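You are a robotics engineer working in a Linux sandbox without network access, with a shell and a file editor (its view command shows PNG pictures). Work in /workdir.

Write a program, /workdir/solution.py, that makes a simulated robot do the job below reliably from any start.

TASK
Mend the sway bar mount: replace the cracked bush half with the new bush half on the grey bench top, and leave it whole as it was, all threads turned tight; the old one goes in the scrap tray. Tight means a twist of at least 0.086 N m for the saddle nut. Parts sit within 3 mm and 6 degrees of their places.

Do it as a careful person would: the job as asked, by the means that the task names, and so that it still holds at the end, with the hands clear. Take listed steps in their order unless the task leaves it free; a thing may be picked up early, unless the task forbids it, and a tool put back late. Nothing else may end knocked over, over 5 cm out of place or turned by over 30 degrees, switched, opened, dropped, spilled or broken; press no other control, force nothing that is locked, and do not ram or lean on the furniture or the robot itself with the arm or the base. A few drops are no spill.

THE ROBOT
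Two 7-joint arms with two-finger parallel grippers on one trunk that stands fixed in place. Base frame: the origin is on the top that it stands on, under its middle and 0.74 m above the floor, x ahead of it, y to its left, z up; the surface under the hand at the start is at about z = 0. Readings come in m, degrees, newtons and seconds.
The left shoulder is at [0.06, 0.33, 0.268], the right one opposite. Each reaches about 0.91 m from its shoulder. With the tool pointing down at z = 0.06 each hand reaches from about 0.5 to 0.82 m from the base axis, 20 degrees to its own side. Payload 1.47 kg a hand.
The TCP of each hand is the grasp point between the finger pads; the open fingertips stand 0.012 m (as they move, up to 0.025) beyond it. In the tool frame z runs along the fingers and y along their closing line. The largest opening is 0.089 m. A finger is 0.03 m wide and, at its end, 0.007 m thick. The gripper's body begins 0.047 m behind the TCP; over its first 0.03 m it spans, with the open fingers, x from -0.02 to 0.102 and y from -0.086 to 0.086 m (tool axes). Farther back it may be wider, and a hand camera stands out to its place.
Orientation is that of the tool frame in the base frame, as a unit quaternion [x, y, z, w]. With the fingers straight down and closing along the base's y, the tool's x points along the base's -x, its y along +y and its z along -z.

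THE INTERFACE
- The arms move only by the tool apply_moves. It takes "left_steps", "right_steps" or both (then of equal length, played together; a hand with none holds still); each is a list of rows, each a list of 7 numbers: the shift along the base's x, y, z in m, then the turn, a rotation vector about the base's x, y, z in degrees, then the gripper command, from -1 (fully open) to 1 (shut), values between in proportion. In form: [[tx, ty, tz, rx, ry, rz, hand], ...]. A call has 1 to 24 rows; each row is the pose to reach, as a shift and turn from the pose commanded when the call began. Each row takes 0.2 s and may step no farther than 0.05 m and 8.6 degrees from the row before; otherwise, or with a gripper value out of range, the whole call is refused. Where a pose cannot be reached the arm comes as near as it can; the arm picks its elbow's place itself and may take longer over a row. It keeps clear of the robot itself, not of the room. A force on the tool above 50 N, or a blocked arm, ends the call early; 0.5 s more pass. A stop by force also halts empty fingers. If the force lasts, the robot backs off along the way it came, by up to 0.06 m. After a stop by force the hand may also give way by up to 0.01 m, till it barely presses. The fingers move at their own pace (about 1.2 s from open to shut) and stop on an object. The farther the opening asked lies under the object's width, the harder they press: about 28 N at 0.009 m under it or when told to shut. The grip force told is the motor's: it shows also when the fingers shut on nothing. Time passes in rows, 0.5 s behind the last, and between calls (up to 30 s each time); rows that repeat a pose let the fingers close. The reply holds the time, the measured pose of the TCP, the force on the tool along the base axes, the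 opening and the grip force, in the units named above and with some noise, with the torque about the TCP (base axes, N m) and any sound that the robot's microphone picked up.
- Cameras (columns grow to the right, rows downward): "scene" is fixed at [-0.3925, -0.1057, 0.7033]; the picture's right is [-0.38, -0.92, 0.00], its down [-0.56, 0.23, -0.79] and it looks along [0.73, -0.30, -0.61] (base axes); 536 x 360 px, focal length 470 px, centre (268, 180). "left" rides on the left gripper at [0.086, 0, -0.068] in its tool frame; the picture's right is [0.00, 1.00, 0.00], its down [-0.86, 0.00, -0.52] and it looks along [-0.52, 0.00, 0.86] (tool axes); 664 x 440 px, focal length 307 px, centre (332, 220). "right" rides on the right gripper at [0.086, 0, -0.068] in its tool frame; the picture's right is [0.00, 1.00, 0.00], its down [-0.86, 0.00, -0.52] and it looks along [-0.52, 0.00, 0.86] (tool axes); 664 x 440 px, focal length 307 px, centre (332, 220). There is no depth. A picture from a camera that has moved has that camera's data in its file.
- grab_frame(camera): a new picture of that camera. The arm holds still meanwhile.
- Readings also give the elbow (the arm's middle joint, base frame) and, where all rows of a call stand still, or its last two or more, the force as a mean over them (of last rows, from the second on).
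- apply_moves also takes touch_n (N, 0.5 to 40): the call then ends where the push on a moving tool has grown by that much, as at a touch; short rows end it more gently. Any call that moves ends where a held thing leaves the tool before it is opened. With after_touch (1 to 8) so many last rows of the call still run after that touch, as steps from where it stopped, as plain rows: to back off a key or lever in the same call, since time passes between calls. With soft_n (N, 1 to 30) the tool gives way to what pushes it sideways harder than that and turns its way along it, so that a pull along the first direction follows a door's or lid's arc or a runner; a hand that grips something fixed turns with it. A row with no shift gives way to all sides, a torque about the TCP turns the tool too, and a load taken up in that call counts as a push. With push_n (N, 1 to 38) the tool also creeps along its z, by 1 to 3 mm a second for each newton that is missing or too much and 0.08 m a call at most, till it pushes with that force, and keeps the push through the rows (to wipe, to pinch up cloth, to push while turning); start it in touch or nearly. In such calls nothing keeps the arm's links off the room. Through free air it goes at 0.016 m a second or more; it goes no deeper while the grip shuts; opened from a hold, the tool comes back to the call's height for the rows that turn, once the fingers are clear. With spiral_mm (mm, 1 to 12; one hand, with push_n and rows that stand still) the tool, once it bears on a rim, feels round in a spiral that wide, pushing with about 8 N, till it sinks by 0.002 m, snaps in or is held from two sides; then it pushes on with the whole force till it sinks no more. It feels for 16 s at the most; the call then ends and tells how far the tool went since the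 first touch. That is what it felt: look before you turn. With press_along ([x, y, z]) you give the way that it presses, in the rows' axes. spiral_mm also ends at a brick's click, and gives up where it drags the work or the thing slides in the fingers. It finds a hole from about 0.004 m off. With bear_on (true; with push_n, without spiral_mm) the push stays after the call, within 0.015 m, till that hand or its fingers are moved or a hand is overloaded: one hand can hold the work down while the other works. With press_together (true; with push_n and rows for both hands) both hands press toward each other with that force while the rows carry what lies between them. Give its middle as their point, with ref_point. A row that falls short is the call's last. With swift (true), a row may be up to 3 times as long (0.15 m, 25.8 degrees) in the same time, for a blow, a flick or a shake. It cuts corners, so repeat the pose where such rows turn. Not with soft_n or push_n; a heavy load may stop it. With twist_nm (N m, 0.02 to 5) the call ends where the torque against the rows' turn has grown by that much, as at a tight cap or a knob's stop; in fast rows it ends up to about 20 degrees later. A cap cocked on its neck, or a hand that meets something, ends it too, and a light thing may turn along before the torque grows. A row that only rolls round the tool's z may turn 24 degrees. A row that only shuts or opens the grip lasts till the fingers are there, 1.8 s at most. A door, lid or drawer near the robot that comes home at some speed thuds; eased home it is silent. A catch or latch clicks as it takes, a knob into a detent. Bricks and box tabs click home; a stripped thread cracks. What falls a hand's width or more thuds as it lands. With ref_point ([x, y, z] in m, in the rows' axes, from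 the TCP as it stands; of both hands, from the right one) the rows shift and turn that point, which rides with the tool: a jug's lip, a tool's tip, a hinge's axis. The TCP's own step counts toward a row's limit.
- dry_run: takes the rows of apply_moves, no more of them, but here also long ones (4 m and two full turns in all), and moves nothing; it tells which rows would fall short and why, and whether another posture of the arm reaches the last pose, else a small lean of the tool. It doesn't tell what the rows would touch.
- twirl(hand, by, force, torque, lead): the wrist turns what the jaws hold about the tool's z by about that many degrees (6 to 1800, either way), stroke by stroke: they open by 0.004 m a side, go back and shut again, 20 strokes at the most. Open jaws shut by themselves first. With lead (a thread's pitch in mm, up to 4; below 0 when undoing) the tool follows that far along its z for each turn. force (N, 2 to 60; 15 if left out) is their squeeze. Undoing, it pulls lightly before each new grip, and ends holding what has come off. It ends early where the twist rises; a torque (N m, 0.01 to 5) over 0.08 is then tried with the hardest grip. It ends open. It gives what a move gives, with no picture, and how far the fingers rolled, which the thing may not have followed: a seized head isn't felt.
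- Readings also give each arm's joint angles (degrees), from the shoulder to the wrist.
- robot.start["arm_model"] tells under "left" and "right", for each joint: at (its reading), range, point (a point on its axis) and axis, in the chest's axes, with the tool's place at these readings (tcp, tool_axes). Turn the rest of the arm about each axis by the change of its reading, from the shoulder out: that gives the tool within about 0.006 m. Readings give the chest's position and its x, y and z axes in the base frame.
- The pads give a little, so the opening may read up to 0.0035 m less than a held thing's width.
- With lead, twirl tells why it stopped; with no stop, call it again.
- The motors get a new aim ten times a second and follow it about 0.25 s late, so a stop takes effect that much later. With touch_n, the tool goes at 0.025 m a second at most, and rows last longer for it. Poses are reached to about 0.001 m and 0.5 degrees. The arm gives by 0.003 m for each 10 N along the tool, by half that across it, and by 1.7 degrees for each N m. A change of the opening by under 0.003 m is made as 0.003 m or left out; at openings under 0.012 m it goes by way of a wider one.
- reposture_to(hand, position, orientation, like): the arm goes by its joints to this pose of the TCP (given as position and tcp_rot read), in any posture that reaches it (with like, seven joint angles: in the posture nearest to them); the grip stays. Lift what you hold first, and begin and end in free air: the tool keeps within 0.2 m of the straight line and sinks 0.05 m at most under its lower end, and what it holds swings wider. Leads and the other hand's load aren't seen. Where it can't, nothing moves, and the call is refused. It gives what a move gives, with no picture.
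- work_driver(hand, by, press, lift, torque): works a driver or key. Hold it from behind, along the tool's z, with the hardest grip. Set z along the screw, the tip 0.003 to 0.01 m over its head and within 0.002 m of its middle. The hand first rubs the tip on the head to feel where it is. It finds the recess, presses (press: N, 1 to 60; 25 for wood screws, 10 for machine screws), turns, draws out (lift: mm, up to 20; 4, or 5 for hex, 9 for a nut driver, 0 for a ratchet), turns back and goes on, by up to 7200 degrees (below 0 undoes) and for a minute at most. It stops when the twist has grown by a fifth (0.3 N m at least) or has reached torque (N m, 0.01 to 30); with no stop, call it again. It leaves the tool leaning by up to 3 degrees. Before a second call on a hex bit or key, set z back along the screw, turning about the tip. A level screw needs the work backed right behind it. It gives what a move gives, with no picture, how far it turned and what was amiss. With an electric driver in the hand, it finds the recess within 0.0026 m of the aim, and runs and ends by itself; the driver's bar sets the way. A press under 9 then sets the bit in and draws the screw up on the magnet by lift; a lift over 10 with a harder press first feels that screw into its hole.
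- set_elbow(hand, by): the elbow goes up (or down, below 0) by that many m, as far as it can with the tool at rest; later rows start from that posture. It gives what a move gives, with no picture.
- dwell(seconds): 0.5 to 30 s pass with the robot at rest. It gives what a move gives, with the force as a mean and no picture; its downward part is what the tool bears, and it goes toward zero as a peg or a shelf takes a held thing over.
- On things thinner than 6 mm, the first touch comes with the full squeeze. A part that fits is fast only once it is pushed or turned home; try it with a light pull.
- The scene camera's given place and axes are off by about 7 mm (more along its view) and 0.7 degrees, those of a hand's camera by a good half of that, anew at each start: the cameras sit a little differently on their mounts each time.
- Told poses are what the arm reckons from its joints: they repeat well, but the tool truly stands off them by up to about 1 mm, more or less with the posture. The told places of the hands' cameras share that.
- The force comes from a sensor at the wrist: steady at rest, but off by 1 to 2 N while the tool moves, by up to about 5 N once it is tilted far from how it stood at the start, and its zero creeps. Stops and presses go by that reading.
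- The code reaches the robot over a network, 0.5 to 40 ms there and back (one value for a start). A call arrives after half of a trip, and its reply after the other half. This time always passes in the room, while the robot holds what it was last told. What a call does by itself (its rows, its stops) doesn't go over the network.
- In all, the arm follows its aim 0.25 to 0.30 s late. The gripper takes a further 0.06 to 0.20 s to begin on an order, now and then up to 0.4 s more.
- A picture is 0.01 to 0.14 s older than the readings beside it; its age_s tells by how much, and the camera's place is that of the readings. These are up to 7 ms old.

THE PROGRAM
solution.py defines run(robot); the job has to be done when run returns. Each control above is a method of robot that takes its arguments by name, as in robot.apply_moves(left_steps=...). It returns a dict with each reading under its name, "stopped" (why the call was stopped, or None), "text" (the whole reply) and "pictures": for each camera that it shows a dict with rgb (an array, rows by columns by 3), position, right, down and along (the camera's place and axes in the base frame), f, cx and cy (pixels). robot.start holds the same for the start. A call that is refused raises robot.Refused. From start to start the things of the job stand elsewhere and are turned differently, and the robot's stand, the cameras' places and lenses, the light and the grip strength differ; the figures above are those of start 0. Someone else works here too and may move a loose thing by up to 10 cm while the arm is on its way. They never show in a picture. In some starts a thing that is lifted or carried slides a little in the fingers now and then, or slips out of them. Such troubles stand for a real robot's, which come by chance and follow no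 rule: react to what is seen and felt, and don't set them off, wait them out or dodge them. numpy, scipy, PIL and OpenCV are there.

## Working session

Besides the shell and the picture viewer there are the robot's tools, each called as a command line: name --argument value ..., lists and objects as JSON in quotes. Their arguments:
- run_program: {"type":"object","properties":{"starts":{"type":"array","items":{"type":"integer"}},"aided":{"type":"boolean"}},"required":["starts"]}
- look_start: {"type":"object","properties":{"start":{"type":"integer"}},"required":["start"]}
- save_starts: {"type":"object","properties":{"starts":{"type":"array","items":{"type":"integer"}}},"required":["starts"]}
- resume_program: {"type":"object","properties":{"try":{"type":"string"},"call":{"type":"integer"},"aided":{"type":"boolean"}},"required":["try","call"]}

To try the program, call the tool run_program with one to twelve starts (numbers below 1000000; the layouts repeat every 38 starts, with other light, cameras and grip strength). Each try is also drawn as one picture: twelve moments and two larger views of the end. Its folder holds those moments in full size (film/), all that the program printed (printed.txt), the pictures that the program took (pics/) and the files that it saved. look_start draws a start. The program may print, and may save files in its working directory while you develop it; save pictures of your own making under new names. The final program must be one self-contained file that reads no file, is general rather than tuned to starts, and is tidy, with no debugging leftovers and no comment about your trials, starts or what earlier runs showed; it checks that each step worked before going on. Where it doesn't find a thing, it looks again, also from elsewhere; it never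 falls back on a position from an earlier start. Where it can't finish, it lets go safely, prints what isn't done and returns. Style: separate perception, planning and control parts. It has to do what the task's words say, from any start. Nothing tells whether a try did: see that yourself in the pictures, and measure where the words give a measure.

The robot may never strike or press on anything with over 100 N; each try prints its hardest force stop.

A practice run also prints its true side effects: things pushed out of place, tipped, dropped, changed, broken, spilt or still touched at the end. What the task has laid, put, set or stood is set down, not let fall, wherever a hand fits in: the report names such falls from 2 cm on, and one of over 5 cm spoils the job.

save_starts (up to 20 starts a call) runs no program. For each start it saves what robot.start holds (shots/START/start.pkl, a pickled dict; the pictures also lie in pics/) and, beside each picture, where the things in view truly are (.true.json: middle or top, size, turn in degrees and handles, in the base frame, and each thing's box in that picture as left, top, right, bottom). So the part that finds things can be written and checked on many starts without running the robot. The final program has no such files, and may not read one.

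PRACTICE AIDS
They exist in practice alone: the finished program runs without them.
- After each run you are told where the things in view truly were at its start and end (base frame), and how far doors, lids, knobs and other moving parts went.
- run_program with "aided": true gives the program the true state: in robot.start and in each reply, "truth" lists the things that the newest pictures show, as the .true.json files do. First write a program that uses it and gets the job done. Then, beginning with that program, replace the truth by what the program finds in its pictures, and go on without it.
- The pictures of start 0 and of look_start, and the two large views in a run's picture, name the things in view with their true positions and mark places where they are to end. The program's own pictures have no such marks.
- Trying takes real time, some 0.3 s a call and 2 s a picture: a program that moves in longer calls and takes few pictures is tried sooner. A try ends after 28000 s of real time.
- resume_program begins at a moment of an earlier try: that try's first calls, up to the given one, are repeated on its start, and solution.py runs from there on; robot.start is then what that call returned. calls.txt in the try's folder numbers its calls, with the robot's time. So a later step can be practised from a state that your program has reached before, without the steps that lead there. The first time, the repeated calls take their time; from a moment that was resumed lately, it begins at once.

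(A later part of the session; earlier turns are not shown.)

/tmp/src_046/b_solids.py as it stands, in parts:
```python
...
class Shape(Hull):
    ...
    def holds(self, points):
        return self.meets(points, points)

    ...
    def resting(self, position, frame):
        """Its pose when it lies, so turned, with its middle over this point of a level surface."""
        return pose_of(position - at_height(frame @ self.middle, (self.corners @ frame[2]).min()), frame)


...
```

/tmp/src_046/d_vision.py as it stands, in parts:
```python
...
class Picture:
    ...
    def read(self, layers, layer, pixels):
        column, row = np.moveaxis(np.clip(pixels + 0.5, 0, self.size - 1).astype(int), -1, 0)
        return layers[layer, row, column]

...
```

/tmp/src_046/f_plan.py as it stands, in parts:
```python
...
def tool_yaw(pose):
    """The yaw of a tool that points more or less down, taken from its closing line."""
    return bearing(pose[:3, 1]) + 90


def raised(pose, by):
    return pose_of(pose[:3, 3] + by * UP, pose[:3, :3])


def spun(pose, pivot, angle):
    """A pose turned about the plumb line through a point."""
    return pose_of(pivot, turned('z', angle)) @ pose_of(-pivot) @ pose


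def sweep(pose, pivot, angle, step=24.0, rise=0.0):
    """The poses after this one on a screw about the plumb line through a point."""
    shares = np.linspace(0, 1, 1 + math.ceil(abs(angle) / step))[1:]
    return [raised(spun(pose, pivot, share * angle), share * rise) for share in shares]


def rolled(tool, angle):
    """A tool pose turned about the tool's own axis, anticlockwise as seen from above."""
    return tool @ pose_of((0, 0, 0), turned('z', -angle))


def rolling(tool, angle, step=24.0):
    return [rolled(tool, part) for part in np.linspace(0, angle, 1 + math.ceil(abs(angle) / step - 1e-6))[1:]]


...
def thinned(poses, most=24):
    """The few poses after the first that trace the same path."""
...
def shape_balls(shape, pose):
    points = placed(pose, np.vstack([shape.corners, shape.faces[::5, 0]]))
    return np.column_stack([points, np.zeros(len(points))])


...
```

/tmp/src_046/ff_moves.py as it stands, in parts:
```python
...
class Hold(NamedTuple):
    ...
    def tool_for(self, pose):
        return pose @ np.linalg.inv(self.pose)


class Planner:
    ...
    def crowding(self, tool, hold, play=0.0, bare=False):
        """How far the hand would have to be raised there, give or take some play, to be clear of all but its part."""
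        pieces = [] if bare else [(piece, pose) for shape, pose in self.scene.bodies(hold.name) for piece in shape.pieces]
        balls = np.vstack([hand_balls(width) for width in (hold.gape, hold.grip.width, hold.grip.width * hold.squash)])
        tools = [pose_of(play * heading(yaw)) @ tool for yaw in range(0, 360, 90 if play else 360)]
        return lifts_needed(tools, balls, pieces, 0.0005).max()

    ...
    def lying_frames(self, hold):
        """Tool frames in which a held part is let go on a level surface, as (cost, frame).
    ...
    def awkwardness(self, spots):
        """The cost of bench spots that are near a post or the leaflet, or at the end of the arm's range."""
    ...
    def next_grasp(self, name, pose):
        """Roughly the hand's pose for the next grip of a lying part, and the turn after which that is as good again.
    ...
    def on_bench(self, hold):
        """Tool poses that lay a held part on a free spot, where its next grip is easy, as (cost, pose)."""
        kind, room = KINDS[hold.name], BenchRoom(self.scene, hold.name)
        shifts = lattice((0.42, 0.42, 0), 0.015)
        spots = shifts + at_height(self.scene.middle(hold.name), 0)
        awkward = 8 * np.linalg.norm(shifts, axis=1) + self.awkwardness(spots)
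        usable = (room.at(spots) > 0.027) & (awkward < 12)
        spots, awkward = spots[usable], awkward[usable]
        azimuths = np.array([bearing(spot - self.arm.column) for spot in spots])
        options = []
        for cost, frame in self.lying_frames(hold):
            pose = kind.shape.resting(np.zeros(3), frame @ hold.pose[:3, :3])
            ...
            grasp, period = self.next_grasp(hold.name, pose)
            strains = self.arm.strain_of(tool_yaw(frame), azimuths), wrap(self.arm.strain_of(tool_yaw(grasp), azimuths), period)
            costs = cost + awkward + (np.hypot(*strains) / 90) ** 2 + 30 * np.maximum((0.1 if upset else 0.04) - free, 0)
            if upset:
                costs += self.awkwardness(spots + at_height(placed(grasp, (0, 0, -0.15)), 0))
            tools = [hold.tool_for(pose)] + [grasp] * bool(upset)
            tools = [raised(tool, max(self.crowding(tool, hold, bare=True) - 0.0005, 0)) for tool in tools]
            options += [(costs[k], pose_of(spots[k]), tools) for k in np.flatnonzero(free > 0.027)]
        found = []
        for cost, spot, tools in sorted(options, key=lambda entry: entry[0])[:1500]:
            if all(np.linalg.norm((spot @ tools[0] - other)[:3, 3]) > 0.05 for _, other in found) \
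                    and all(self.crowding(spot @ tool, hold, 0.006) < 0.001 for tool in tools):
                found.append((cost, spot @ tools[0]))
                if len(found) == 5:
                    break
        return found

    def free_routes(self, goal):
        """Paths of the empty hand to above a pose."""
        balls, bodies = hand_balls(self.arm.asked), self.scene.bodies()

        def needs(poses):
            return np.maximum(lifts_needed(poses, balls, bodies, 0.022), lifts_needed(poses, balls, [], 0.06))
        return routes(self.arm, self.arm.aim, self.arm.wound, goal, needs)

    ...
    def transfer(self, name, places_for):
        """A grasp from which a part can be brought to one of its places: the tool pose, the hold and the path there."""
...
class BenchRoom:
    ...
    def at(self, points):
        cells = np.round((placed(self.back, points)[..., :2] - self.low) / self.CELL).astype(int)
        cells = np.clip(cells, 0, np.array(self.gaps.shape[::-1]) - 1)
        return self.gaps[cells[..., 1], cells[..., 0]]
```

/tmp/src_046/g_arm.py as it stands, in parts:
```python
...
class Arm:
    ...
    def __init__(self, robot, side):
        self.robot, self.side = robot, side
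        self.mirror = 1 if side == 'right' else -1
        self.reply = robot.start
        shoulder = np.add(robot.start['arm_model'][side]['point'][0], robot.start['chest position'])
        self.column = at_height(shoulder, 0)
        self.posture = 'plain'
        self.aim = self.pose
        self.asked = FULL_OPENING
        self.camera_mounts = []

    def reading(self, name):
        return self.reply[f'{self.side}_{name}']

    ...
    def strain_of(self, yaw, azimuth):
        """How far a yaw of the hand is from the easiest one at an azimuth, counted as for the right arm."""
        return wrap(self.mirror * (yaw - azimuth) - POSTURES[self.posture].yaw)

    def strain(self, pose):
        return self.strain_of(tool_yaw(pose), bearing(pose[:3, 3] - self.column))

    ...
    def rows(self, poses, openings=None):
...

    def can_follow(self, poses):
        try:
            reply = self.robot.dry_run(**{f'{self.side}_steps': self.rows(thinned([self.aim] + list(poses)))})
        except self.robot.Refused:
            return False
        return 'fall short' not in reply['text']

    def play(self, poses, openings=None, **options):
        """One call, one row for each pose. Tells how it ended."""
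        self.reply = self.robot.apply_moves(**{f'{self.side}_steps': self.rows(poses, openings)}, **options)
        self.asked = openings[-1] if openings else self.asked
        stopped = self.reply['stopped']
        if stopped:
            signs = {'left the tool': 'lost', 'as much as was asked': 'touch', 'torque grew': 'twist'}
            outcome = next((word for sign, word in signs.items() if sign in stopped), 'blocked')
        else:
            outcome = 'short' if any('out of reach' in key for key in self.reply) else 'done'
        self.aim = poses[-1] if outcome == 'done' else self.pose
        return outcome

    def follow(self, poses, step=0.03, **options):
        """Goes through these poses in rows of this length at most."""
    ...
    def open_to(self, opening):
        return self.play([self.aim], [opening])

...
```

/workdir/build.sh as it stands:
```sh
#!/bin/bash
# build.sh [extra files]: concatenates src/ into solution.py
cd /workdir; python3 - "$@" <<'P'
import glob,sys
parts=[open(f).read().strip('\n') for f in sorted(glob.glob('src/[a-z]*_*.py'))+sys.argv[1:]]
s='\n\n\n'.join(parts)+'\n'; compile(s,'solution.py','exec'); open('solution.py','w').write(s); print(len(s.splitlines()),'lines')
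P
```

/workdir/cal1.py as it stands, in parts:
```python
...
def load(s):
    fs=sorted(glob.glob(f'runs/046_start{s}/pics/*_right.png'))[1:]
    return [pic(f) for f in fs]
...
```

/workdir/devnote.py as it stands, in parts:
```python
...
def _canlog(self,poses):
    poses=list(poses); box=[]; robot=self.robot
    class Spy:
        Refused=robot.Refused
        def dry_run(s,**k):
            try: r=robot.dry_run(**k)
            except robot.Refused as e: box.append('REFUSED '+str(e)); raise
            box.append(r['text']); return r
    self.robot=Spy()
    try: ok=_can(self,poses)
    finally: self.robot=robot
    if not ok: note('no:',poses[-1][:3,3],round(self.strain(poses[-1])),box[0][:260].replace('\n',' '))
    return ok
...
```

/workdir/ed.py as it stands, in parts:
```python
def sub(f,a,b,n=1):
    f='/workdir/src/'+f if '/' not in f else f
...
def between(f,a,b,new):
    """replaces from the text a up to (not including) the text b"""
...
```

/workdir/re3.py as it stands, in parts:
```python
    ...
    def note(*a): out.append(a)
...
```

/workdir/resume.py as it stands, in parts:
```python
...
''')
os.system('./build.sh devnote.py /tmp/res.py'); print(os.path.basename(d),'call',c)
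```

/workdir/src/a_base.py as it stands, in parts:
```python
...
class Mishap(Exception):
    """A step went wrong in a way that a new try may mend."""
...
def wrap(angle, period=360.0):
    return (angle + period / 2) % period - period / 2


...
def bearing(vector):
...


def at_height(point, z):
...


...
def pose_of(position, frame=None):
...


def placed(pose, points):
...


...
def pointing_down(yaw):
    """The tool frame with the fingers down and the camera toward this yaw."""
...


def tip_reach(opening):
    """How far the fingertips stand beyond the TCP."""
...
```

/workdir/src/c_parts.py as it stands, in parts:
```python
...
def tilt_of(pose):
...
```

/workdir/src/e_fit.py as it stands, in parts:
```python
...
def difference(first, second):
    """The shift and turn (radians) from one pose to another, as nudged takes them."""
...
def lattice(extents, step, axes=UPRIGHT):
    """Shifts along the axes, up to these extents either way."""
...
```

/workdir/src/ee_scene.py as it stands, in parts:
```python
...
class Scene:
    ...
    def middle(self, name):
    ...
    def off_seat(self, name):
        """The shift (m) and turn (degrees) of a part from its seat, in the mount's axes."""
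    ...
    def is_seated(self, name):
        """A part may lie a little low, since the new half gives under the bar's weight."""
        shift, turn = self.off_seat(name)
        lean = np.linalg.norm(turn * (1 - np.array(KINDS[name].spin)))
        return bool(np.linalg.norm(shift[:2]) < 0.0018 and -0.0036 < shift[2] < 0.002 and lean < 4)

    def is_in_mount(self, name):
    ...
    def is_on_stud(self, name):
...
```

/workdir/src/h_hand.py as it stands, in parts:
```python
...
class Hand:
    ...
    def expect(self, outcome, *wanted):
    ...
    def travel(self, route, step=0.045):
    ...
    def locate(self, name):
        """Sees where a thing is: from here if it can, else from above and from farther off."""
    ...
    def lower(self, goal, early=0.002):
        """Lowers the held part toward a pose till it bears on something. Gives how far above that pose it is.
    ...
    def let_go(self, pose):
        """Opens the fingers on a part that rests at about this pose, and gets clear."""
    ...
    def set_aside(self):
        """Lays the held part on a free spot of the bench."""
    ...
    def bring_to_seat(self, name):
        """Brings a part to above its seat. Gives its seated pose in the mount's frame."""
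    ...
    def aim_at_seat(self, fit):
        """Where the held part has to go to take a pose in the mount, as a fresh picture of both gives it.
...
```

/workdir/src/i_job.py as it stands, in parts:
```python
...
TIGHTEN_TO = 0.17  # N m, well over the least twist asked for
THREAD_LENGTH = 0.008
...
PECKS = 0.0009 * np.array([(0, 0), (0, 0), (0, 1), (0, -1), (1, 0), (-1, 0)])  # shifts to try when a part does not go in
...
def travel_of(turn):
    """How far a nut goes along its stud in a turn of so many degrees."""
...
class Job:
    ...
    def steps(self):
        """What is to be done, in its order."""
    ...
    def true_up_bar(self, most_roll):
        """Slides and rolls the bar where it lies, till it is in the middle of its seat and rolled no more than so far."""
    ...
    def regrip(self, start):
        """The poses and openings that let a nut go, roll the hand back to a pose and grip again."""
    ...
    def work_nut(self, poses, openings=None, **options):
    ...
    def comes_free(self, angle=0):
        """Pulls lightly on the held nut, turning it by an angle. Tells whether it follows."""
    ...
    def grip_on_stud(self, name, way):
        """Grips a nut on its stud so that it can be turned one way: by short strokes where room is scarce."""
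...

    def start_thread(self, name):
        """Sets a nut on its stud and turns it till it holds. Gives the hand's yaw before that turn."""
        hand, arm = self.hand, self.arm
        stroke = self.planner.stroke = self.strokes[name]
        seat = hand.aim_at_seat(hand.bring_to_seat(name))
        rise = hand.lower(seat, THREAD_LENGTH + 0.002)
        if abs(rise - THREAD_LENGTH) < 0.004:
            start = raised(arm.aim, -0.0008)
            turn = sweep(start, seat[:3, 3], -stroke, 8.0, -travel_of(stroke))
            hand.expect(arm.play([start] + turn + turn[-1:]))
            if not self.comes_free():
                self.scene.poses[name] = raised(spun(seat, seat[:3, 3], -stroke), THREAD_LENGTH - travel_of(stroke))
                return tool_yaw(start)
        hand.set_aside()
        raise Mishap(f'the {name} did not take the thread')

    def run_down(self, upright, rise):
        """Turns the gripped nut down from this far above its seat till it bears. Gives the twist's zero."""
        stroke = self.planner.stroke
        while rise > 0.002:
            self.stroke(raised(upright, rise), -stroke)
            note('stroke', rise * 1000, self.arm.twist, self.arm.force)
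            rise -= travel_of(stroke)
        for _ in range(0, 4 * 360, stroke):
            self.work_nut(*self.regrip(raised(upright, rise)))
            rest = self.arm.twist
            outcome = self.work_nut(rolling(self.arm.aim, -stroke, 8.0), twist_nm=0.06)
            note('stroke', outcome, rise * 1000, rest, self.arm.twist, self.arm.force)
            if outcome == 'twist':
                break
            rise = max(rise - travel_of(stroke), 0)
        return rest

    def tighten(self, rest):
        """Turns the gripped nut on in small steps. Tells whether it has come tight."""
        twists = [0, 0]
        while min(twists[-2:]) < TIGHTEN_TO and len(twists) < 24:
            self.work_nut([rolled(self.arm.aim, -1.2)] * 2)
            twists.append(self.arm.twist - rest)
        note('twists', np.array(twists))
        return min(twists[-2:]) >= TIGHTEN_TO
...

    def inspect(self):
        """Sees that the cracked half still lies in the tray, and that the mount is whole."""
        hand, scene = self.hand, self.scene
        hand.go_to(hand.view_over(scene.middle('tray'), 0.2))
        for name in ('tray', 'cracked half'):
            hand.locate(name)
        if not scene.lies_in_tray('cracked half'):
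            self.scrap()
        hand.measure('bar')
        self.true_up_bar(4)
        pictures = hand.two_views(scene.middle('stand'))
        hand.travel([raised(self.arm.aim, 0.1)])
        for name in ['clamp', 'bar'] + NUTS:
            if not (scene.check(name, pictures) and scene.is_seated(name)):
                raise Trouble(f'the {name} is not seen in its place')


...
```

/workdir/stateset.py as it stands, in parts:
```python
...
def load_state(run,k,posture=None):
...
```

```bash
cd /workdir && sed -n 79,101p runs/047_start7/log.txt | cut -c1-200; sed -n 139,150p runs/047_start7/log.txt | cut -c1-200; ls runs/047_start7; grep -n -i "block" runs/047_start7/calls.txt | head -5 | cut -c1-400; python3 - <<'E'
import pickle,numpy as np
np.set_printoptions(precision=3,suppress=True)
s=pickle.load(open('/workdir/runs/047_start7/state8.pkl','rb'))
for k,v in s['poses'].items(): print(k,v[:3,3])
print(s['posture'])
E
```

```text
STEP take the bar off 291.6 7
no: [0.2854, -0.2243, 0.0568] 75 right hand would fall short: row 17 (row 17: the arm would meet the robot's body; short by 0.029 m and 7.0 degrees; another posture of the arm reaches the last pose)
pic t=295.1 real=312
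stand [ 2.109e-01 -2.574e-01  1.000e-04] y-45.4 t0.0 e0.72 c0.88 n378 s0.77 [0.5, -0.7, 0.1, 0.5, 0.5, -4.2]
bar [ 0.2114 -0.2578  0.0482] y-45.5 t3.6 e0.76 c1.00 n228 s0.84
grip bar 0.0612 28.0 [-0.5, 0.0, 1.8] -16.765 [-0.7, 0.3, 0.9]
!! blocked stopped in row 13 (right hand): the arm was blocked (arm near the robot's body); the commanded pose is now the measured one []
MISHAP a move ended as blocked
!! blocked stopped in row 2 (right hand): the arm was blocked (arm near the robot's body); the commanded pose is now the measured one []
MISHAP a move ended as blocked
!! blocked stopped in row 1 (right hand): the arm was blocked (arm near the robot's body); the commanded pose is now the measured one []
MISHAP a move ended as blocked
!! blocked stopped in row 2 (right hand): the arm was blocked (arm near the robot's body); the commanded pose is now the measured one []
MISHAP a move ended as blocked
pic t=319.1 real=339
held bar [ 0.3015 -0.2131  0.033 ] y40.4 t0.6 e0.81 c1.00 n191 s0.87 0.0612 [-0.3, -0.3, 0.1, -1.3, 1.3, -5.8]
down touch [-0.0, 0.1, -1.2] [0.3, -0.7, -4.0]
pic t=324.8 real=345
bar [ 0.3009 -0.213   0.0227] y39.7 t3.1 e0.53 c1.00 n228 s0.69
pic t=327.7 real=348
found bar [ 0.3006 -0.2125  0.023 ] y39.8 t0.0 e0.52 c0.96 n508 s0.66
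pic t=330.8 real=351
found bar [ 0.2991 -0.211   0.0211] y39.7 t60.7 e0.64 c0.98 n724 s0.75
STEP fit the bar 410.7 10
pic t=415.8 real=449
bar [ 0.3023 -0.213   0.0211] y39.7 t1.2 e0.74 c1.00 n240 s0.83
grip bar 0.0608 27.4 [-1.2, -1.7, 5.7] 74.9944 [0.1, 1.1, 1.9]
!! blocked stopped in row 3 (right hand): the arm was blocked (arm near the robot's body); the commanded pose is now the measured one []
MISHAP the bar is stuck
pic t=428.7 real=461
bar [ 0.3016 -0.2108  0.0211] y40.0 t0.9 e0.77 c1.00 n230 s0.85
grip bar 0.0612 27.9 [-1.0, -1.2, 2.7] 74.7715 [-0.3, -0.1, 1.5]
pic t=438.9 real=473
held bar [ 0.2092 -0.2558  0.095 ] y-45.2 t0.2 e0.82 c0.98 n190 s0.87 0.0612 [0.2, -0.2, -0.1, 0.6, -3.6, 3.0]
stand [ 2.107e-01 -2.578e-01  1.000e-04] y-45.6 t0.0 e0.70 c0.82 n313 s0.74 [1.3, -0.8, 0.2, 1.3, -1.3, -6.0]
calls.txt
film
film.png
log.txt
pics
printed.txt
solution.py
state0.pkl
state1.pkl
state10.pkl
state11.pkl
state12.pkl
state13.pkl
state14.pkl
state15.pkl
state2.pkl
state3.pkl
state4.pkl
state5.pkl
state6.pkl
state7.pkl
state8.pkl
state9.pkl
stand [ 0.211 -0.257  0.   ]
cracked half [ 0.211 -0.257  0.049]
bar [ 0.299 -0.211  0.021]
upper half [ 0.27  -0.421 -0.   ]
clamp [ 0.419 -0.556 -0.   ]
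first nut [ 0.209 -0.15  -0.   ]
second nut [ 0.332 -0.364 -0.   ]
leaflet [ 0.323 -0.001  0.003]
tray [ 0.467 -0.355 -0.   ]
new half [ 0.332 -0.485  0.029]
elbow right
```

```bash
cd /workdir && for r in runs/04[5-7]_start*; do echo $r; awk '/^STEP/{s=$NF} /^measured bar/{print "   ",s,$0}' $r/log.txt | sed 's/measured bar .* e0/e0/' | cut -c1-120; grep -m1 -E "^bar " $r/log.txt; done 2>/dev/null | head -120
```

```text
runs/045_start11
    10 e0.81 c0.97 n466 s0.86 [-0.1, -0.1, -1.8] [-0.2, 5.9, 0.1]
    10 e0.79 c0.97 n466 s0.85 [-0.1, -0.2, -1.9] [-0.2, 5.9, 0.0]
    10 e0.76 c0.96 n465 s0.83 [-0.4, 0.2, -1.7] [-0.4, 6.1, 0.0]
    10 e0.78 c0.97 n463 s0.84 [-0.1, 1.3, -1.8] [-0.2, 5.2, -0.2]
    15 e0.80 c0.99 n342 s0.86 [-0.8, 1.1, -2.0] [0.1, 6.3, -0.0]
    15 e0.83 c0.99 n347 s0.89 [-0.8, -0.1, -1.5] [-0.1, 4.4, 0.0]
    15 e0.83 c1.00 n351 s0.89 [-0.4, -0.0, -1.6] [-0.1, 2.8, -0.2]
bar [ 0.2128 -0.2542  0.048 ] y-45.3 t3.9 e0.81 c0.95 n210 s0.86
runs/045_start2
    10 e0.87 c0.95 n462 s0.90 [0.0, 0.1, -1.8] [-0.2, 6.0, 0.1]
    10 e0.87 c0.95 n468 s0.90 [-0.1, 0.6, -1.7] [-0.1, 6.7, -0.0]
    10 e0.87 c0.96 n469 s0.90 [0.0, -1.3, -1.8] [-0.1, 7.3, -0.1]
    10 e0.85 c0.96 n468 s0.89 [0.8, -0.8, -1.4] [-0.1, 9.1, -0.1]
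    15 e0.86 c0.98 n352 s0.90 [0.3, -0.8, -1.5] [0.1, 6.0, 0.1]
    15 e0.89 c0.99 n355 s0.93 [0.8, -0.0, -1.1] [-0.1, 4.8, 0.0]
    15 e0.87 c1.00 n347 s0.91 [0.6, 0.4, -1.7] [-0.1, 5.7, -0.0]
    15 e0.87 c1.00 n345 s0.91 [0.5, 0.6, -1.6] [-0.1, 5.6, -0.0]
bar [ 0.2121 -0.2539  0.0482] y-45.2 t3.5 e0.84 c0.93 n209 s0.87
runs/045_start6
    10 e0.80 c0.97 n464 s0.86 [-0.2, -0.6, -1.7] [-0.1, 5.7, 0.1]
    10 e0.78 c0.94 n467 s0.84 [-0.4, 0.4, -1.6] [-0.3, 5.7, 0.3]
    10 e0.77 c0.95 n465 s0.83 [0.0, 2.0, -1.7] [-0.4, 9.0, 0.6]
    10 e0.78 c0.97 n456 s0.84 [-0.0, 2.1, -1.9] [-0.3, 6.6, 0.4]
    10 e0.77 c0.94 n463 s0.82 [-0.3, 0.4, -1.5] [-0.2, 5.4, 0.2]
    10 e0.81 c0.95 n467 s0.85 [-1.1, 0.4, -2.0] [-0.2, 5.6, 0.1]
    10 e0.75 c0.94 n465 s0.82 [-1.2, 0.8, -1.6] [-0.3, 5.0, -0.0]
    10 e0.79 c0.93 n464 s0.83 [-1.6, 0.9, -2.0] [-0.3, 9.0, 0.2]
    10 e0.77 c0.95 n468 s0.83 [-1.2, 0.4, -1.8] [-0.1, 5.0, 0.1]
    10 e0.76 c0.96 n465 s0.83 [-1.8, 0.9, -1.6] [-0.2, 4.8, -0.0]
    10 e0.79 c0.94 n468 s0.84 [-1.9, 2.0, -1.9] [-0.3, 6.5, 0.1]
    10 e0.78 c0.95 n467 s0.84 [-1.8, 0.2, -1.8] [-0.3, 5.3, 0.0]
    15 e0.77 c0.98 n351 s0.84 [-1.5, -0.3, -1.7] [0.0, 8.4, -0.2]
    15 e0.82 c0.99 n354 s0.88 [-1.5, -0.0, -1.6] [-0.3, 2.8, 0.5]
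bar [ 0.2115 -0.2537  0.0481] y-44.7 t3.7 e0.82 c0.93 n211 s0.86
runs/045_start7
    10 e0.78 c0.97 n470 s0.85 [0.6, 0.3, -1.3] [-0.6, -6.1, -0.4]
    10 e0.80 c0.97 n465 s0.86 [0.1, 0.5, -1.4] [-0.6, -4.3, 0.0]
    10 e0.81 c0.98 n466 s0.87 [0.1, -0.7, -1.8] [-0.6, -5.3, -0.0]
    10 e0.80 c0.99 n467 s0.87 [-0.5, -0.9, -1.8] [-0.5, -8.1, 0.1]
    15 e0.85 c0.97 n352 s0.89 [-0.3, -1.0, -1.9] [-0.5, -5.8, 0.2]
    15 e0.84 c0.99 n351 s0.89 [-0.6, 0.1, -1.8] [-0.6, -1.6, 0.0]
bar [ 0.2123 -0.257   0.0484] y-46.5 t3.4 e0.78 c1.00 n229 s0.85
runs/045_start8
runs/045_start9
    10 e0.84 c0.96 n469 s0.88 [-0.5, -0.5, -1.2] [-0.2, 4.8, 0.1]
    10 e0.85 c0.96 n473 s0.89 [-1.1, -0.1, -1.5] [-0.2, 5.5, -0.1]
    10 e0.84 c0.96 n470 s0.88 [-1.6, 0.1, -1.4] [-0.2, 4.6, 0.1]
    10 e0.85 c0.96 n467 s0.89 [-1.5, 1.1, -1.5] [-0.3, 4.9, 0.1]
    10 e0.85 c0.96 n467 s0.89 [-1.6, -0.0, -1.4] [-0.1, 4.6, 0.1]
    10 e0.85 c0.97 n470 s0.89 [-1.8, 0.4, -1.4] [-0.2, 4.5, 0.1]
    10 e0.84 c0.97 n468 s0.88 [-1.3, 0.5, -1.0] [-0.3, 3.2, 0.1]
    15 e0.86 c0.99 n354 s0.90 [-1.6, 0.7, -1.5] [-0.2, 7.6, 0.1]
    15 e0.87 c1.00 n358 s0.91 [-2.0, 0.5, -0.9] [-0.1, 3.8, -0.1]
bar [ 0.2115 -0.2533  0.0482] y-45.6 t3.4 e0.81 c0.97 n213 s0.87
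runs/046_start11
runs/046_start14
runs/046_start16
runs/046_start18
runs/046_start2
runs/046_start7
runs/046_start8
runs/046_start9
runs/047_start14
    10 e0.86 c0.97 n467 s0.90 [0.1, 0.6, -1.2] [-0.0, 5.2, 0.0]
    15 e0.87 c0.99 n353 s0.91 [-0.1, 0.7, -1.2] [-0.1, 5.6, 0.0]
    15 e0.89 c0.99 n353 s0.92 [-0.2, 0.3, -1.3] [-0.2, 3.8, -0.1]
bar [ 0.2114 -0.254   0.0483] y-45.0 t4.2 e0.85 c0.95 n211 s0.89
runs/047_start16
    10 e0.86 c0.97 n464 s0.90 [0.1, 0.3, -1.5] [-0.2, 5.2, 0.1]
    15 e0.89 c0.98 n352 s0.92 [0.1, 0.6, -1.4] [0.0, 6.1, 0.1]
    15 e0.88 c0.99 n345 s0.92 [0.1, 0.5, -1.6] [-0.3, 4.7, 0.0]
    15 e0.89 c1.00 n349 s0.93 [0.1, 0.2, -1.7] [-0.3, 4.9, 0.0]
    15 e0.88 c0.99 n344 s0.92 [-0.4, 0.4, -1.6] [-0.4, 3.9, -0.0]
bar [ 0.2121 -0.2537  0.0482] y-45.0 t3.7 e0.82 c0.96 n211 s0.87
runs/047_start4
    10 e0.87 c0.97 n469 s0.90 [-0.3, -0.4, -1.4] [-0.3, 4.7, 0.1]
    15 e0.87 c0.99 n364 s0.91 [-0.3, -0.2, -1.6] [-0.3, 5.9, 0.2]
    15 e0.87 c1.00 n361 s0.91 [-0.1, 0.7, -1.6] [-0.4, 4.7, 0.1]
    15 e0.86 c1.00 n357 s0.91 [-0.2, -0.4, -1.6] [-0.3, 4.8, 0.1]
    15 e0.86 c1.00 n355 s0.91 [-0.2, 0.0, -1.6] [-0.4, 4.8, 0.1]
bar [ 0.2109 -0.2545  0.0481] y-45.0 t3.3 e0.87 c0.94 n212 s0.89
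runs/047_start5
    10 e0.87 c0.99 n466 s0.91 [-0.5, -0.1, -1.6] [-0.2, 6.1, 0.2]
    15 e0.87 c0.98 n343 s0.91 [-0.1, 0.2, -1.6] [-0.2, 8.9, 0.1]
    15 e0.87 c0.99 n341 s0.91 [-0.5, -0.0, -1.6] [-0.3, 7.1, 0.2]
    15 e0.87 c0.99 n350 s0.91 [-0.4, 0.4, -1.2] [-0.3, 4.8, 0.2]
    15 e0.87 c1.00 n351 s0.91 [-0.5, -0.3, -1.4] [-0.3, 4.0, 0.2]
bar [ 0.2117 -0.2543  0.0483] y-44.9 t4.0 e0.85 c0.93 n212 s0.88
runs/047_start7
    10 e0.79 c0.96 n470 s0.84 [-1.8, -1.3, -1.4] [-0.5, 5.0, 0.1]
    10 e0.80 c0.96 n469 s0.86 [-1.6, -0.4, -1.3] [-0.5, 5.3, 0.1]
    15 e0.81 c0.99 n355 s0.87 [-0.6, -0.8, -1.9] [-0.3, 7.3, 0.6]
    15 e0.79 c0.99 n357 s0.86 [-1.8, -0.8, -1.2] [-0.7, 4.1, 0.4]
    15 e0.74 c0.99 n358 s0.83 [-2.2, -0.4, -1.2] [-0.8, 4.4, 0.5]
    15 e0.84 c1.00 n360 s0.89 [-1.8, -0.1, -1.5] [-0.6, 3.9, 0.5]
bar [ 0.2114 -0.2578  0.0482] y-45.5 t3.6 e0.76 c1.00 n228 s0.84
runs/047_start8
    10 e0.85 c0.96 n473 s0.89 [0.1, 0.0, -1.2] [-0.1, 5.1, 0.1]
    15 e0.88 c0.97 n347 s0.91 [-0.9, -0.3, -1.6] [0.1, 7.3, -0.2]
    15 e0.86 c0.99 n353 s0.90 [-0.6, -0.1, -1.2] [-0.1, 4.1, -0.0]
    15 e0.84 c0.99 n354 s0.89 [-0.6, -0.1, -1.1] [-0.1, 3.9, -0.2]
bar [ 0.2116 -0.2544  0.0485] y-45.0 t2.3 e0.83 c0.96 n209 s0.87
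```

```bash
cd /workdir && cp -r src /tmp/src_047 && cat ed.py && python3 - <<'E'
from ed import *
sub('src/ee_scene.py','''        """A part may lie a little low, since the new half gives under the bar's weight."""
        shift, turn = self.off_seat(name)
        lean = np.linalg.norm(turn * (1 - np.array(KINDS[name].spin)))
        return bool(np.linalg.norm(shift[:2]) < 0.0018 and -0.0036 < shift[2] < 0.002 and lean < 4)
''','''        """A part may lie a little low, since the new half gives under the bar's weight. A nut's height is hard to see."""
        shift, turn = self.off_seat(name)
        lean, highest = np.linalg.norm(turn * (1 - np.array(KINDS[name].spin))), 0.003 if name in NUTS else 0.002
        return bool(np.linalg.norm(shift[:2]) < 0.0018 and -0.0036 < shift[2] < highest and lean < 4)
''')
sub('src/i_job.py','self.true_up_bar(4)','self.true_up_bar(5)')
between('i_job.py','    def start_thread(self, name):','    def inspect(self):','''    def start_thread(self, name):
        """Sets a nut on its stud and turns it till it holds. Gives the hand's yaw before that turn."""
        hand, arm = self.hand, self.arm
        stroke = self.planner.stroke = self.strokes[name]
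        fit = hand.bring_to_seat(name)
        for x, y in 1.5 * PECKS[1:]:
            seat = hand.aim_at_seat(pose_of((x, y, 0)) @ fit)
            if abs(hand.lower(seat, THREAD_LENGTH + 0.002) - THREAD_LENGTH) > 0.004:
                break
            start = raised(arm.aim, -0.0008)
            turn = sweep(start, seat[:3, 3], -stroke, 8.0, -travel_of(stroke))
            hand.expect(arm.play([start] + turn + turn[-1:]))
            if not self.comes_free():
                self.scene.poses[name] = raised(spun(seat, seat[:3, 3], -stroke), THREAD_LENGTH - travel_of(stroke))
                return tool_yaw(start)
            hand.travel([raised(arm.aim, 0.005), raised(start, 0.008)])
        hand.set_aside()
        raise Mishap(f'the {name} did not take the thread')

    def run_down(self, upright, rise):
        """Turns the gripped nut down from this far above its seat till it bears."""
        stroke = self.planner.stroke
        while rise > 0.002:
            self.stroke(raised(upright, rise), -stroke)
            note('stroke', rise * 1000, self.arm.twist, self.arm.force)
            rise -= travel_of(stroke)
        for _ in range(0, 4 * 360, stroke):
            self.work_nut(*self.regrip(raised(upright, rise)))
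            outcome = self.work_nut(rolling(self.arm.aim, -stroke, 8.0), twist_nm=0.06)
            note('stroke', outcome, rise * 1000, self.arm.twist, self.arm.force)
            if outcome == 'twist':
                return
            rise = max(rise - travel_of(stroke), 0)

    def tighten(self, start):
        """Takes a new grip at a pose and turns the nut on in small steps. Tells whether it has come tight."""
        self.hand.expect(self.arm.open_to(self.hand.gape))
        zero, twists = self.arm.twist, [0, 0]
        self.work_nut(*self.regrip(start))
        while min(twists[-2:]) < TIGHTEN_TO and len(twists) < 24:
            self.work_nut([rolled(self.arm.aim, -1.2)] * 2)
            twists.append(self.arm.twist - zero)
        note('twists', zero, np.array(twists))
        return min(twists[-2:]) >= TIGHTEN_TO

    def screw_on(self, name):
        hand, scene = self.hand, self.scene
        if scene.is_on_stud(name) and not hand.hold:
            self.grip_on_stud(name, -1)
            yaw = tool_yaw(self.arm.aim)
        else:
            yaw = self.start_thread(name)
        seat, grip = scene.seat(name), hand.hold.grip
        upright = pose_of(seat[:3, 3] + (NUT.shape.middle[2] - grip.depth + tip_reach(grip.width)) * UP, pointing_down(yaw))
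        self.run_down(upright, max((scene.poses[name] - seat)[2, 3], 0))
        stroke_is_spent = wrap(tool_yaw(self.arm.aim) - yaw) < 15 - self.planner.stroke
        tight = self.tighten(rolled(self.arm.aim, 60 * stroke_is_spent))
        hand.let_go(pose_of(seat[:3, 3], scene.poses[name][:3, :3]))
        hand.locate(name)
        if not tight or not scene.is_seated(name):
            raise Mishap(f'the {name} is not tight on its seat')
        scene.poses[name] = pose_of(scene.seat(name)[:3, 3], scene.poses[name][:3, :3])

''')
between('ff_moves.py','''        shifts = lattice((0.42, 0.42, 0), 0.015)''','''        found = []
        for cost, spot, tools''','''        origin = at_height(self.scene.middle(hold.name), 0)
        spots = origin + lattice((0.42, 0.42, 0), 0.015)
        spots = spots[(room.at(spots) > 0.027) & (self.awkwardness(spots) < 10)]
        ways, azimuths = np.linalg.norm(spots - origin, axis=1), np.array([bearing(spot - self.arm.column) for spot in spots])
        options = []
        for cost, frame in self.lying_frames(hold):
            pose = kind.shape.resting(np.zeros(3), frame @ hold.pose[:3, :3])
            free = room.at(spots[:, None] + shape_balls(kind.shape, pose)[:, :3]).min(1)
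            upset = pose[2, :3] @ SEATS[hold.name][2, :3] < 0.7
            grasp, period = self.next_grasp(hold.name, pose)
            tools = [hold.tool_for(pose)] + [grasp] * bool(upset)
            tools = [raised(tool, max(self.crowding(tool, hold, bare=True) - 0.0005, 0)) for tool in tools]
            wrists = [spots + at_height(placed(tool, (0, 0, -0.15)), 0) for tool in tools]
            strains = self.arm.strain_of(tool_yaw(frame), azimuths), wrap(self.arm.strain_of(tool_yaw(grasp), azimuths), period)
            costs = cost + 8 * ways + np.max([self.awkwardness(points) for points in [spots] + wrists], 0)
            costs += (np.hypot(*strains) / 90) ** 2 + 30 * np.maximum((0.1 if upset else 0.04) - free, 0)
            options += [(costs[k], pose_of(spots[k]), tools) for k in np.flatnonzero(free > 0.027)]
''')
E
sed -n '/def on_bench/,/return found/p' src/ff_moves.py; cat stateset.py
```

```text
def sub(f,a,b,n=1):
    f='/workdir/src/'+f if '/' not in f else f
    s=open(f).read(); assert s.count(a)>=1,(f,a[:60]); open(f,'w').write(s.replace(a,b) if n==0 else s.replace(a,b,n))
def between(f,a,b,new):
    """replaces from the text a up to (not including) the text b"""
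    f='/workdir/src/'+f; s=open(f).read(); i=s.index(a); j=s.index(b,i+1) if b else len(s); open(f,'w').write(s[:i]+new+s[j:])
    def on_bench(self, hold):
        """Tool poses that lay a held part on a free spot, where its next grip is easy, as (cost, pose)."""
        kind, room = KINDS[hold.name], BenchRoom(self.scene, hold.name)
        origin = at_height(self.scene.middle(hold.name), 0)
        spots = origin + lattice((0.42, 0.42, 0), 0.015)
        spots = spots[(room.at(spots) > 0.027) & (self.awkwardness(spots) < 10)]
        ways, azimuths = np.linalg.norm(spots - origin, axis=1), np.array([bearing(spot - self.arm.column) for spot in spots])
        options = []
        for cost, frame in self.lying_frames(hold):
            pose = kind.shape.resting(np.zeros(3), frame @ hold.pose[:3, :3])
            free = room.at(spots[:, None] + shape_balls(kind.shape, pose)[:, :3]).min(1)
            upset = pose[2, :3] @ SEATS[hold.name][2, :3] < 0.7
            grasp, period = self.next_grasp(hold.name, pose)
            tools = [hold.tool_for(pose)] + [grasp] * bool(upset)
            tools = [raised(tool, max(self.crowding(tool, hold, bare=True) - 0.0005, 0)) for tool in tools]
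            wrists = [spots + at_height(placed(tool, (0, 0, -0.15)), 0) for tool in tools]
            strains = self.arm.strain_of(tool_yaw(frame), azimuths), wrap(self.arm.strain_of(tool_yaw(grasp), azimuths), period)
            costs = cost + 8 * ways + np.max([self.awkwardness(points) for points in [spots] + wrists], 0)
            costs += (np.hypot(*strains) / 90) ** 2 + 30 * np.maximum((0.1 if upset else 0.04) - free, 0)
            options += [(costs[k], pose_of(spots[k]), tools) for k in np.flatnonzero(free > 0.027)]
        found = []
        for cost, spot, tools in sorted(options, key=lambda entry: entry[0])[:1500]:
            if all(np.linalg.norm((spot @ tools[0] - other)[:3, 3]) > 0.05 for _, other in found) \
                    and all(self.crowding(spot @ tool, hold, 0.006) < 0.001 for tool in tools):
                found.append((cost, spot @ tools[0]))
                if len(found) == 5:
                    break
        return found
exec(open('/workdir/dropset.py').read())
class FakeArm(Arm):
    def __init__(s,posture,aim=None):
        s.mirror=1; s.column=np.array([.06,-.33,0]); s.posture=posture; s.asked=FULL_OPENING
        s.aim=pose_of([.3,-.33,.2],pointing_down(-50)) if aim is None else aim
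    wound=0.0
    def can_follow(s,p): return True
def load_state(run,k,posture=None):
    st=pickle.load(open(f'/workdir/runs/{run}/state{k}.pkl','rb'))
    sc=Scene([np.zeros(3),np.array([.06,-.33,0]),np.array([.06,.33,0])]); sc.poses=dict(st['poses']); sc.camera_error=st['err']
    return sc,Planner(FakeArm(posture or st['posture'],st['aim']),sc)
```

```bash
cd /workdir && cat > /tmp/cmp_bench.py <<'E'
exec(open('/workdir/stateset.py').read())
import re
old=open('/tmp/src_047/ff_moves.py').read(); i=old.index('    def on_bench'); j=old.index('    def free_routes')
exec('class Old(Planner):\n'+old[i:j])
for run in sys.argv[1:]:
    for k,name in ((3,'first nut'),(5,'clamp'),(6,'upper half'),(7,'bar')):
        sc,pl=load_state(run,k); po=Old(pl.arm,sc)
        out=[]
        for p in (po,pl):
            t=time.time(); tr=p.transfer(name,p.on_bench)
            if not tr: out.append('none'); continue
            tool,hold,_=tr; c,place=p.on_bench(hold)[0]
            w=placed(place,(0,0,-.2))-p.arm.column
            out.append('c%.1f %s r%.2f wr%.2f lean%.0f st%.0f %.1fs'%(c,(place@hold.pose)[:2,3].round(3),np.linalg.norm((place[:3,3]-p.arm.column)[:2]),np.linalg.norm(w[:2]),180-tilt_of(place),p.arm.strain(place),time.time()-t))
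        if out[0][:-5]!=out[1][:-5]: print(run,name,*out,sep=' | ')
E
python3 /tmp/cmp_bench.py 047_start7 047_start8 047_start4 047_start14 $(ls runs | grep -E "^04[0-4]_start(15|29|12|20|10|36|27|35)$")
```

```text
047_start7 | bar | c3.5 [ 0.3   -0.212] r0.25 wr0.15 lean30 st75 1.3s | c4.7 [ 0.315 -0.227] r0.26 wr0.17 lean30 st79 1.3s
047_start4 | bar | c3.3 [ 0.422 -0.555] r0.44 wr0.51 lean30 st14 1.3s | c3.3 [ 0.422 -0.555] r0.41 wr0.36 lean30 st10 1.3s
042_start20 | bar | c3.0 [0.2   0.134] r0.50 wr0.60 lean30 st6 1.8s | c3.0 [0.2   0.134] r0.47 wr0.37 lean30 st7 2.1s
```

```bash
cd /workdir && grep -c "!! blocked" runs/0[34]*/log.txt | grep -v ":0"; grep -h "!! " runs/0[34]*/log.txt | sed 's/row [0-9]*/row N/' | cut -c1-150 | sort | uniq -c | sort -rn | head; grep -h MISHAP runs/04*/log.txt | sort | uniq -c | sort -rn
```

```text
runs/045_start7/log.txt:1
runs/047_start7/log.txt:5
     15 !! lost stopped in row N (right hand): the held thing left the tool; the commanded pose is now the measured one []
      6 !! blocked stopped in row N (right hand): the arm was blocked (arm near the robot's body); the commanded pose is now the measured one []
      1 !! short None ['row N (row 5: joint 1 at its end (1 is at the shoulder); short by 0.003 m and 0.0 degrees)']
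      1 !! short None ['row N (row 14: joint 1, 5 at its end (1 is at the shoulder); short by 0.007 m and 2.0 degrees)']
      1 !! short None ["row N (row 7: the arm would meet the robot's body; short by 0.004 m and 0.0 degrees)"]
      1 !! short None ["row N (row 5: the arm would meet the robot's body; short by 0.0 m and 3.0 degrees)"]
      1 !! short None ["row N (row 10: the arm would meet the robot's body; short by 0.003 m and 0.0 degrees)"]
     11 MISHAP the bar does not sit right
      5 MISHAP the second nut was dropped
      5 MISHAP the second nut did not take the thread
      5 MISHAP the clamp was dropped
      5 MISHAP a move ended as blocked
      4 MISHAP the bar was dropped
      3 MISHAP the fingers met something on their way to the second nut
      3 MISHAP a move ended as short
      2 MISHAP the upper half was dropped
      2 MISHAP the tray has moved
      2 MISHAP the first nut was dropped
      2 MISHAP the first nut is not tight on its seat
      2 MISHAP the cracked half was dropped
      2 MISHAP the clamp is never where it was
      2 MISHAP the bar left the fingers
      1 MISHAP the upper half does not sit right
      1 MISHAP the second nut is not tight on its seat
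      1 MISHAP the new half was dropped
      1 MISHAP the new half has slid in the fingers
      1 MISHAP the new half does not sit right
      1 MISHAP the fingers lost the flats of the first nut
      1 MISHAP the fingers did not close on the second nut as they should
      1 MISHAP the cracked half left the fingers
      1 MISHAP the clamp left the fingers
      1 MISHAP the bar needs another grip
      1 MISHAP the bar is stuck
```

```bash
cd /workdir && python3 - <<'E'
from ed import *
sub('g_arm.py','''        self.camera_mounts = []

''','''        self.camera_mounts = []
        self.snags = []  # poses at which the arm, in this posture, came no farther

''')
sub('g_arm.py','''    def can_follow(self, poses):
        try:
            reply = self.robot.dry_run(**{f'{self.side}_steps': self.rows(thinned([self.aim] + list(poses)))})
''','''    def can_follow(self, poses):
        if any(np.linalg.norm(difference(snag, poses[-1]) / np.repeat([0.05, 0.35], 3)) < 1 for snag in self.snags):
            return False
        try:
            reply = self.robot.dry_run(**{f'{self.side}_steps': self.rows(thinned([self.aim] + poses))})
''')
sub('g_arm.py','''        self.aim = poses[-1] if outcome == 'done' else self.pose
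''','''        self.aim = poses[-1] if outcome == 'done' else self.pose
        if outcome == 'short' or "robot's body" in (stopped or ''):
            self.snags.append(self.aim)
''')
sub('g_arm.py','''            self.aim = self.pose
            joints''','''            self.aim, self.snags = self.pose, []
            joints''')
sub('devnote.py',"box[0][:260]","(box+['snag'])[0][:260]")
E
grep -n "can_follow" src/*.py; ./build.sh devnote.py
```

```text
src/ff_moves.py:178:        return next((route for route in self.free_routes(goal) if self.arm.can_follow(route + list(beyond))), None)
src/ff_moves.py:185:                if self.arm.can_follow(list(before) + route + beyond):
src/g_arm.py:81:    def can_follow(self, poses):
2222 linesTraceback (most recent call last):
  File "<stdin>", line 25, in <module>
  File "/workdir/ed.py", line 3, in sub
    s=open(f).read(); assert s.count(a)>=1,(f,a[:60]); open(f,'w').write(s.replace(a,b) if n==0 else s.replace(a,b,n))
      ~~~~^^^
FileNotFoundError: [Errno 2] No such file or directory: '/workdir/src/devnote.py'
```

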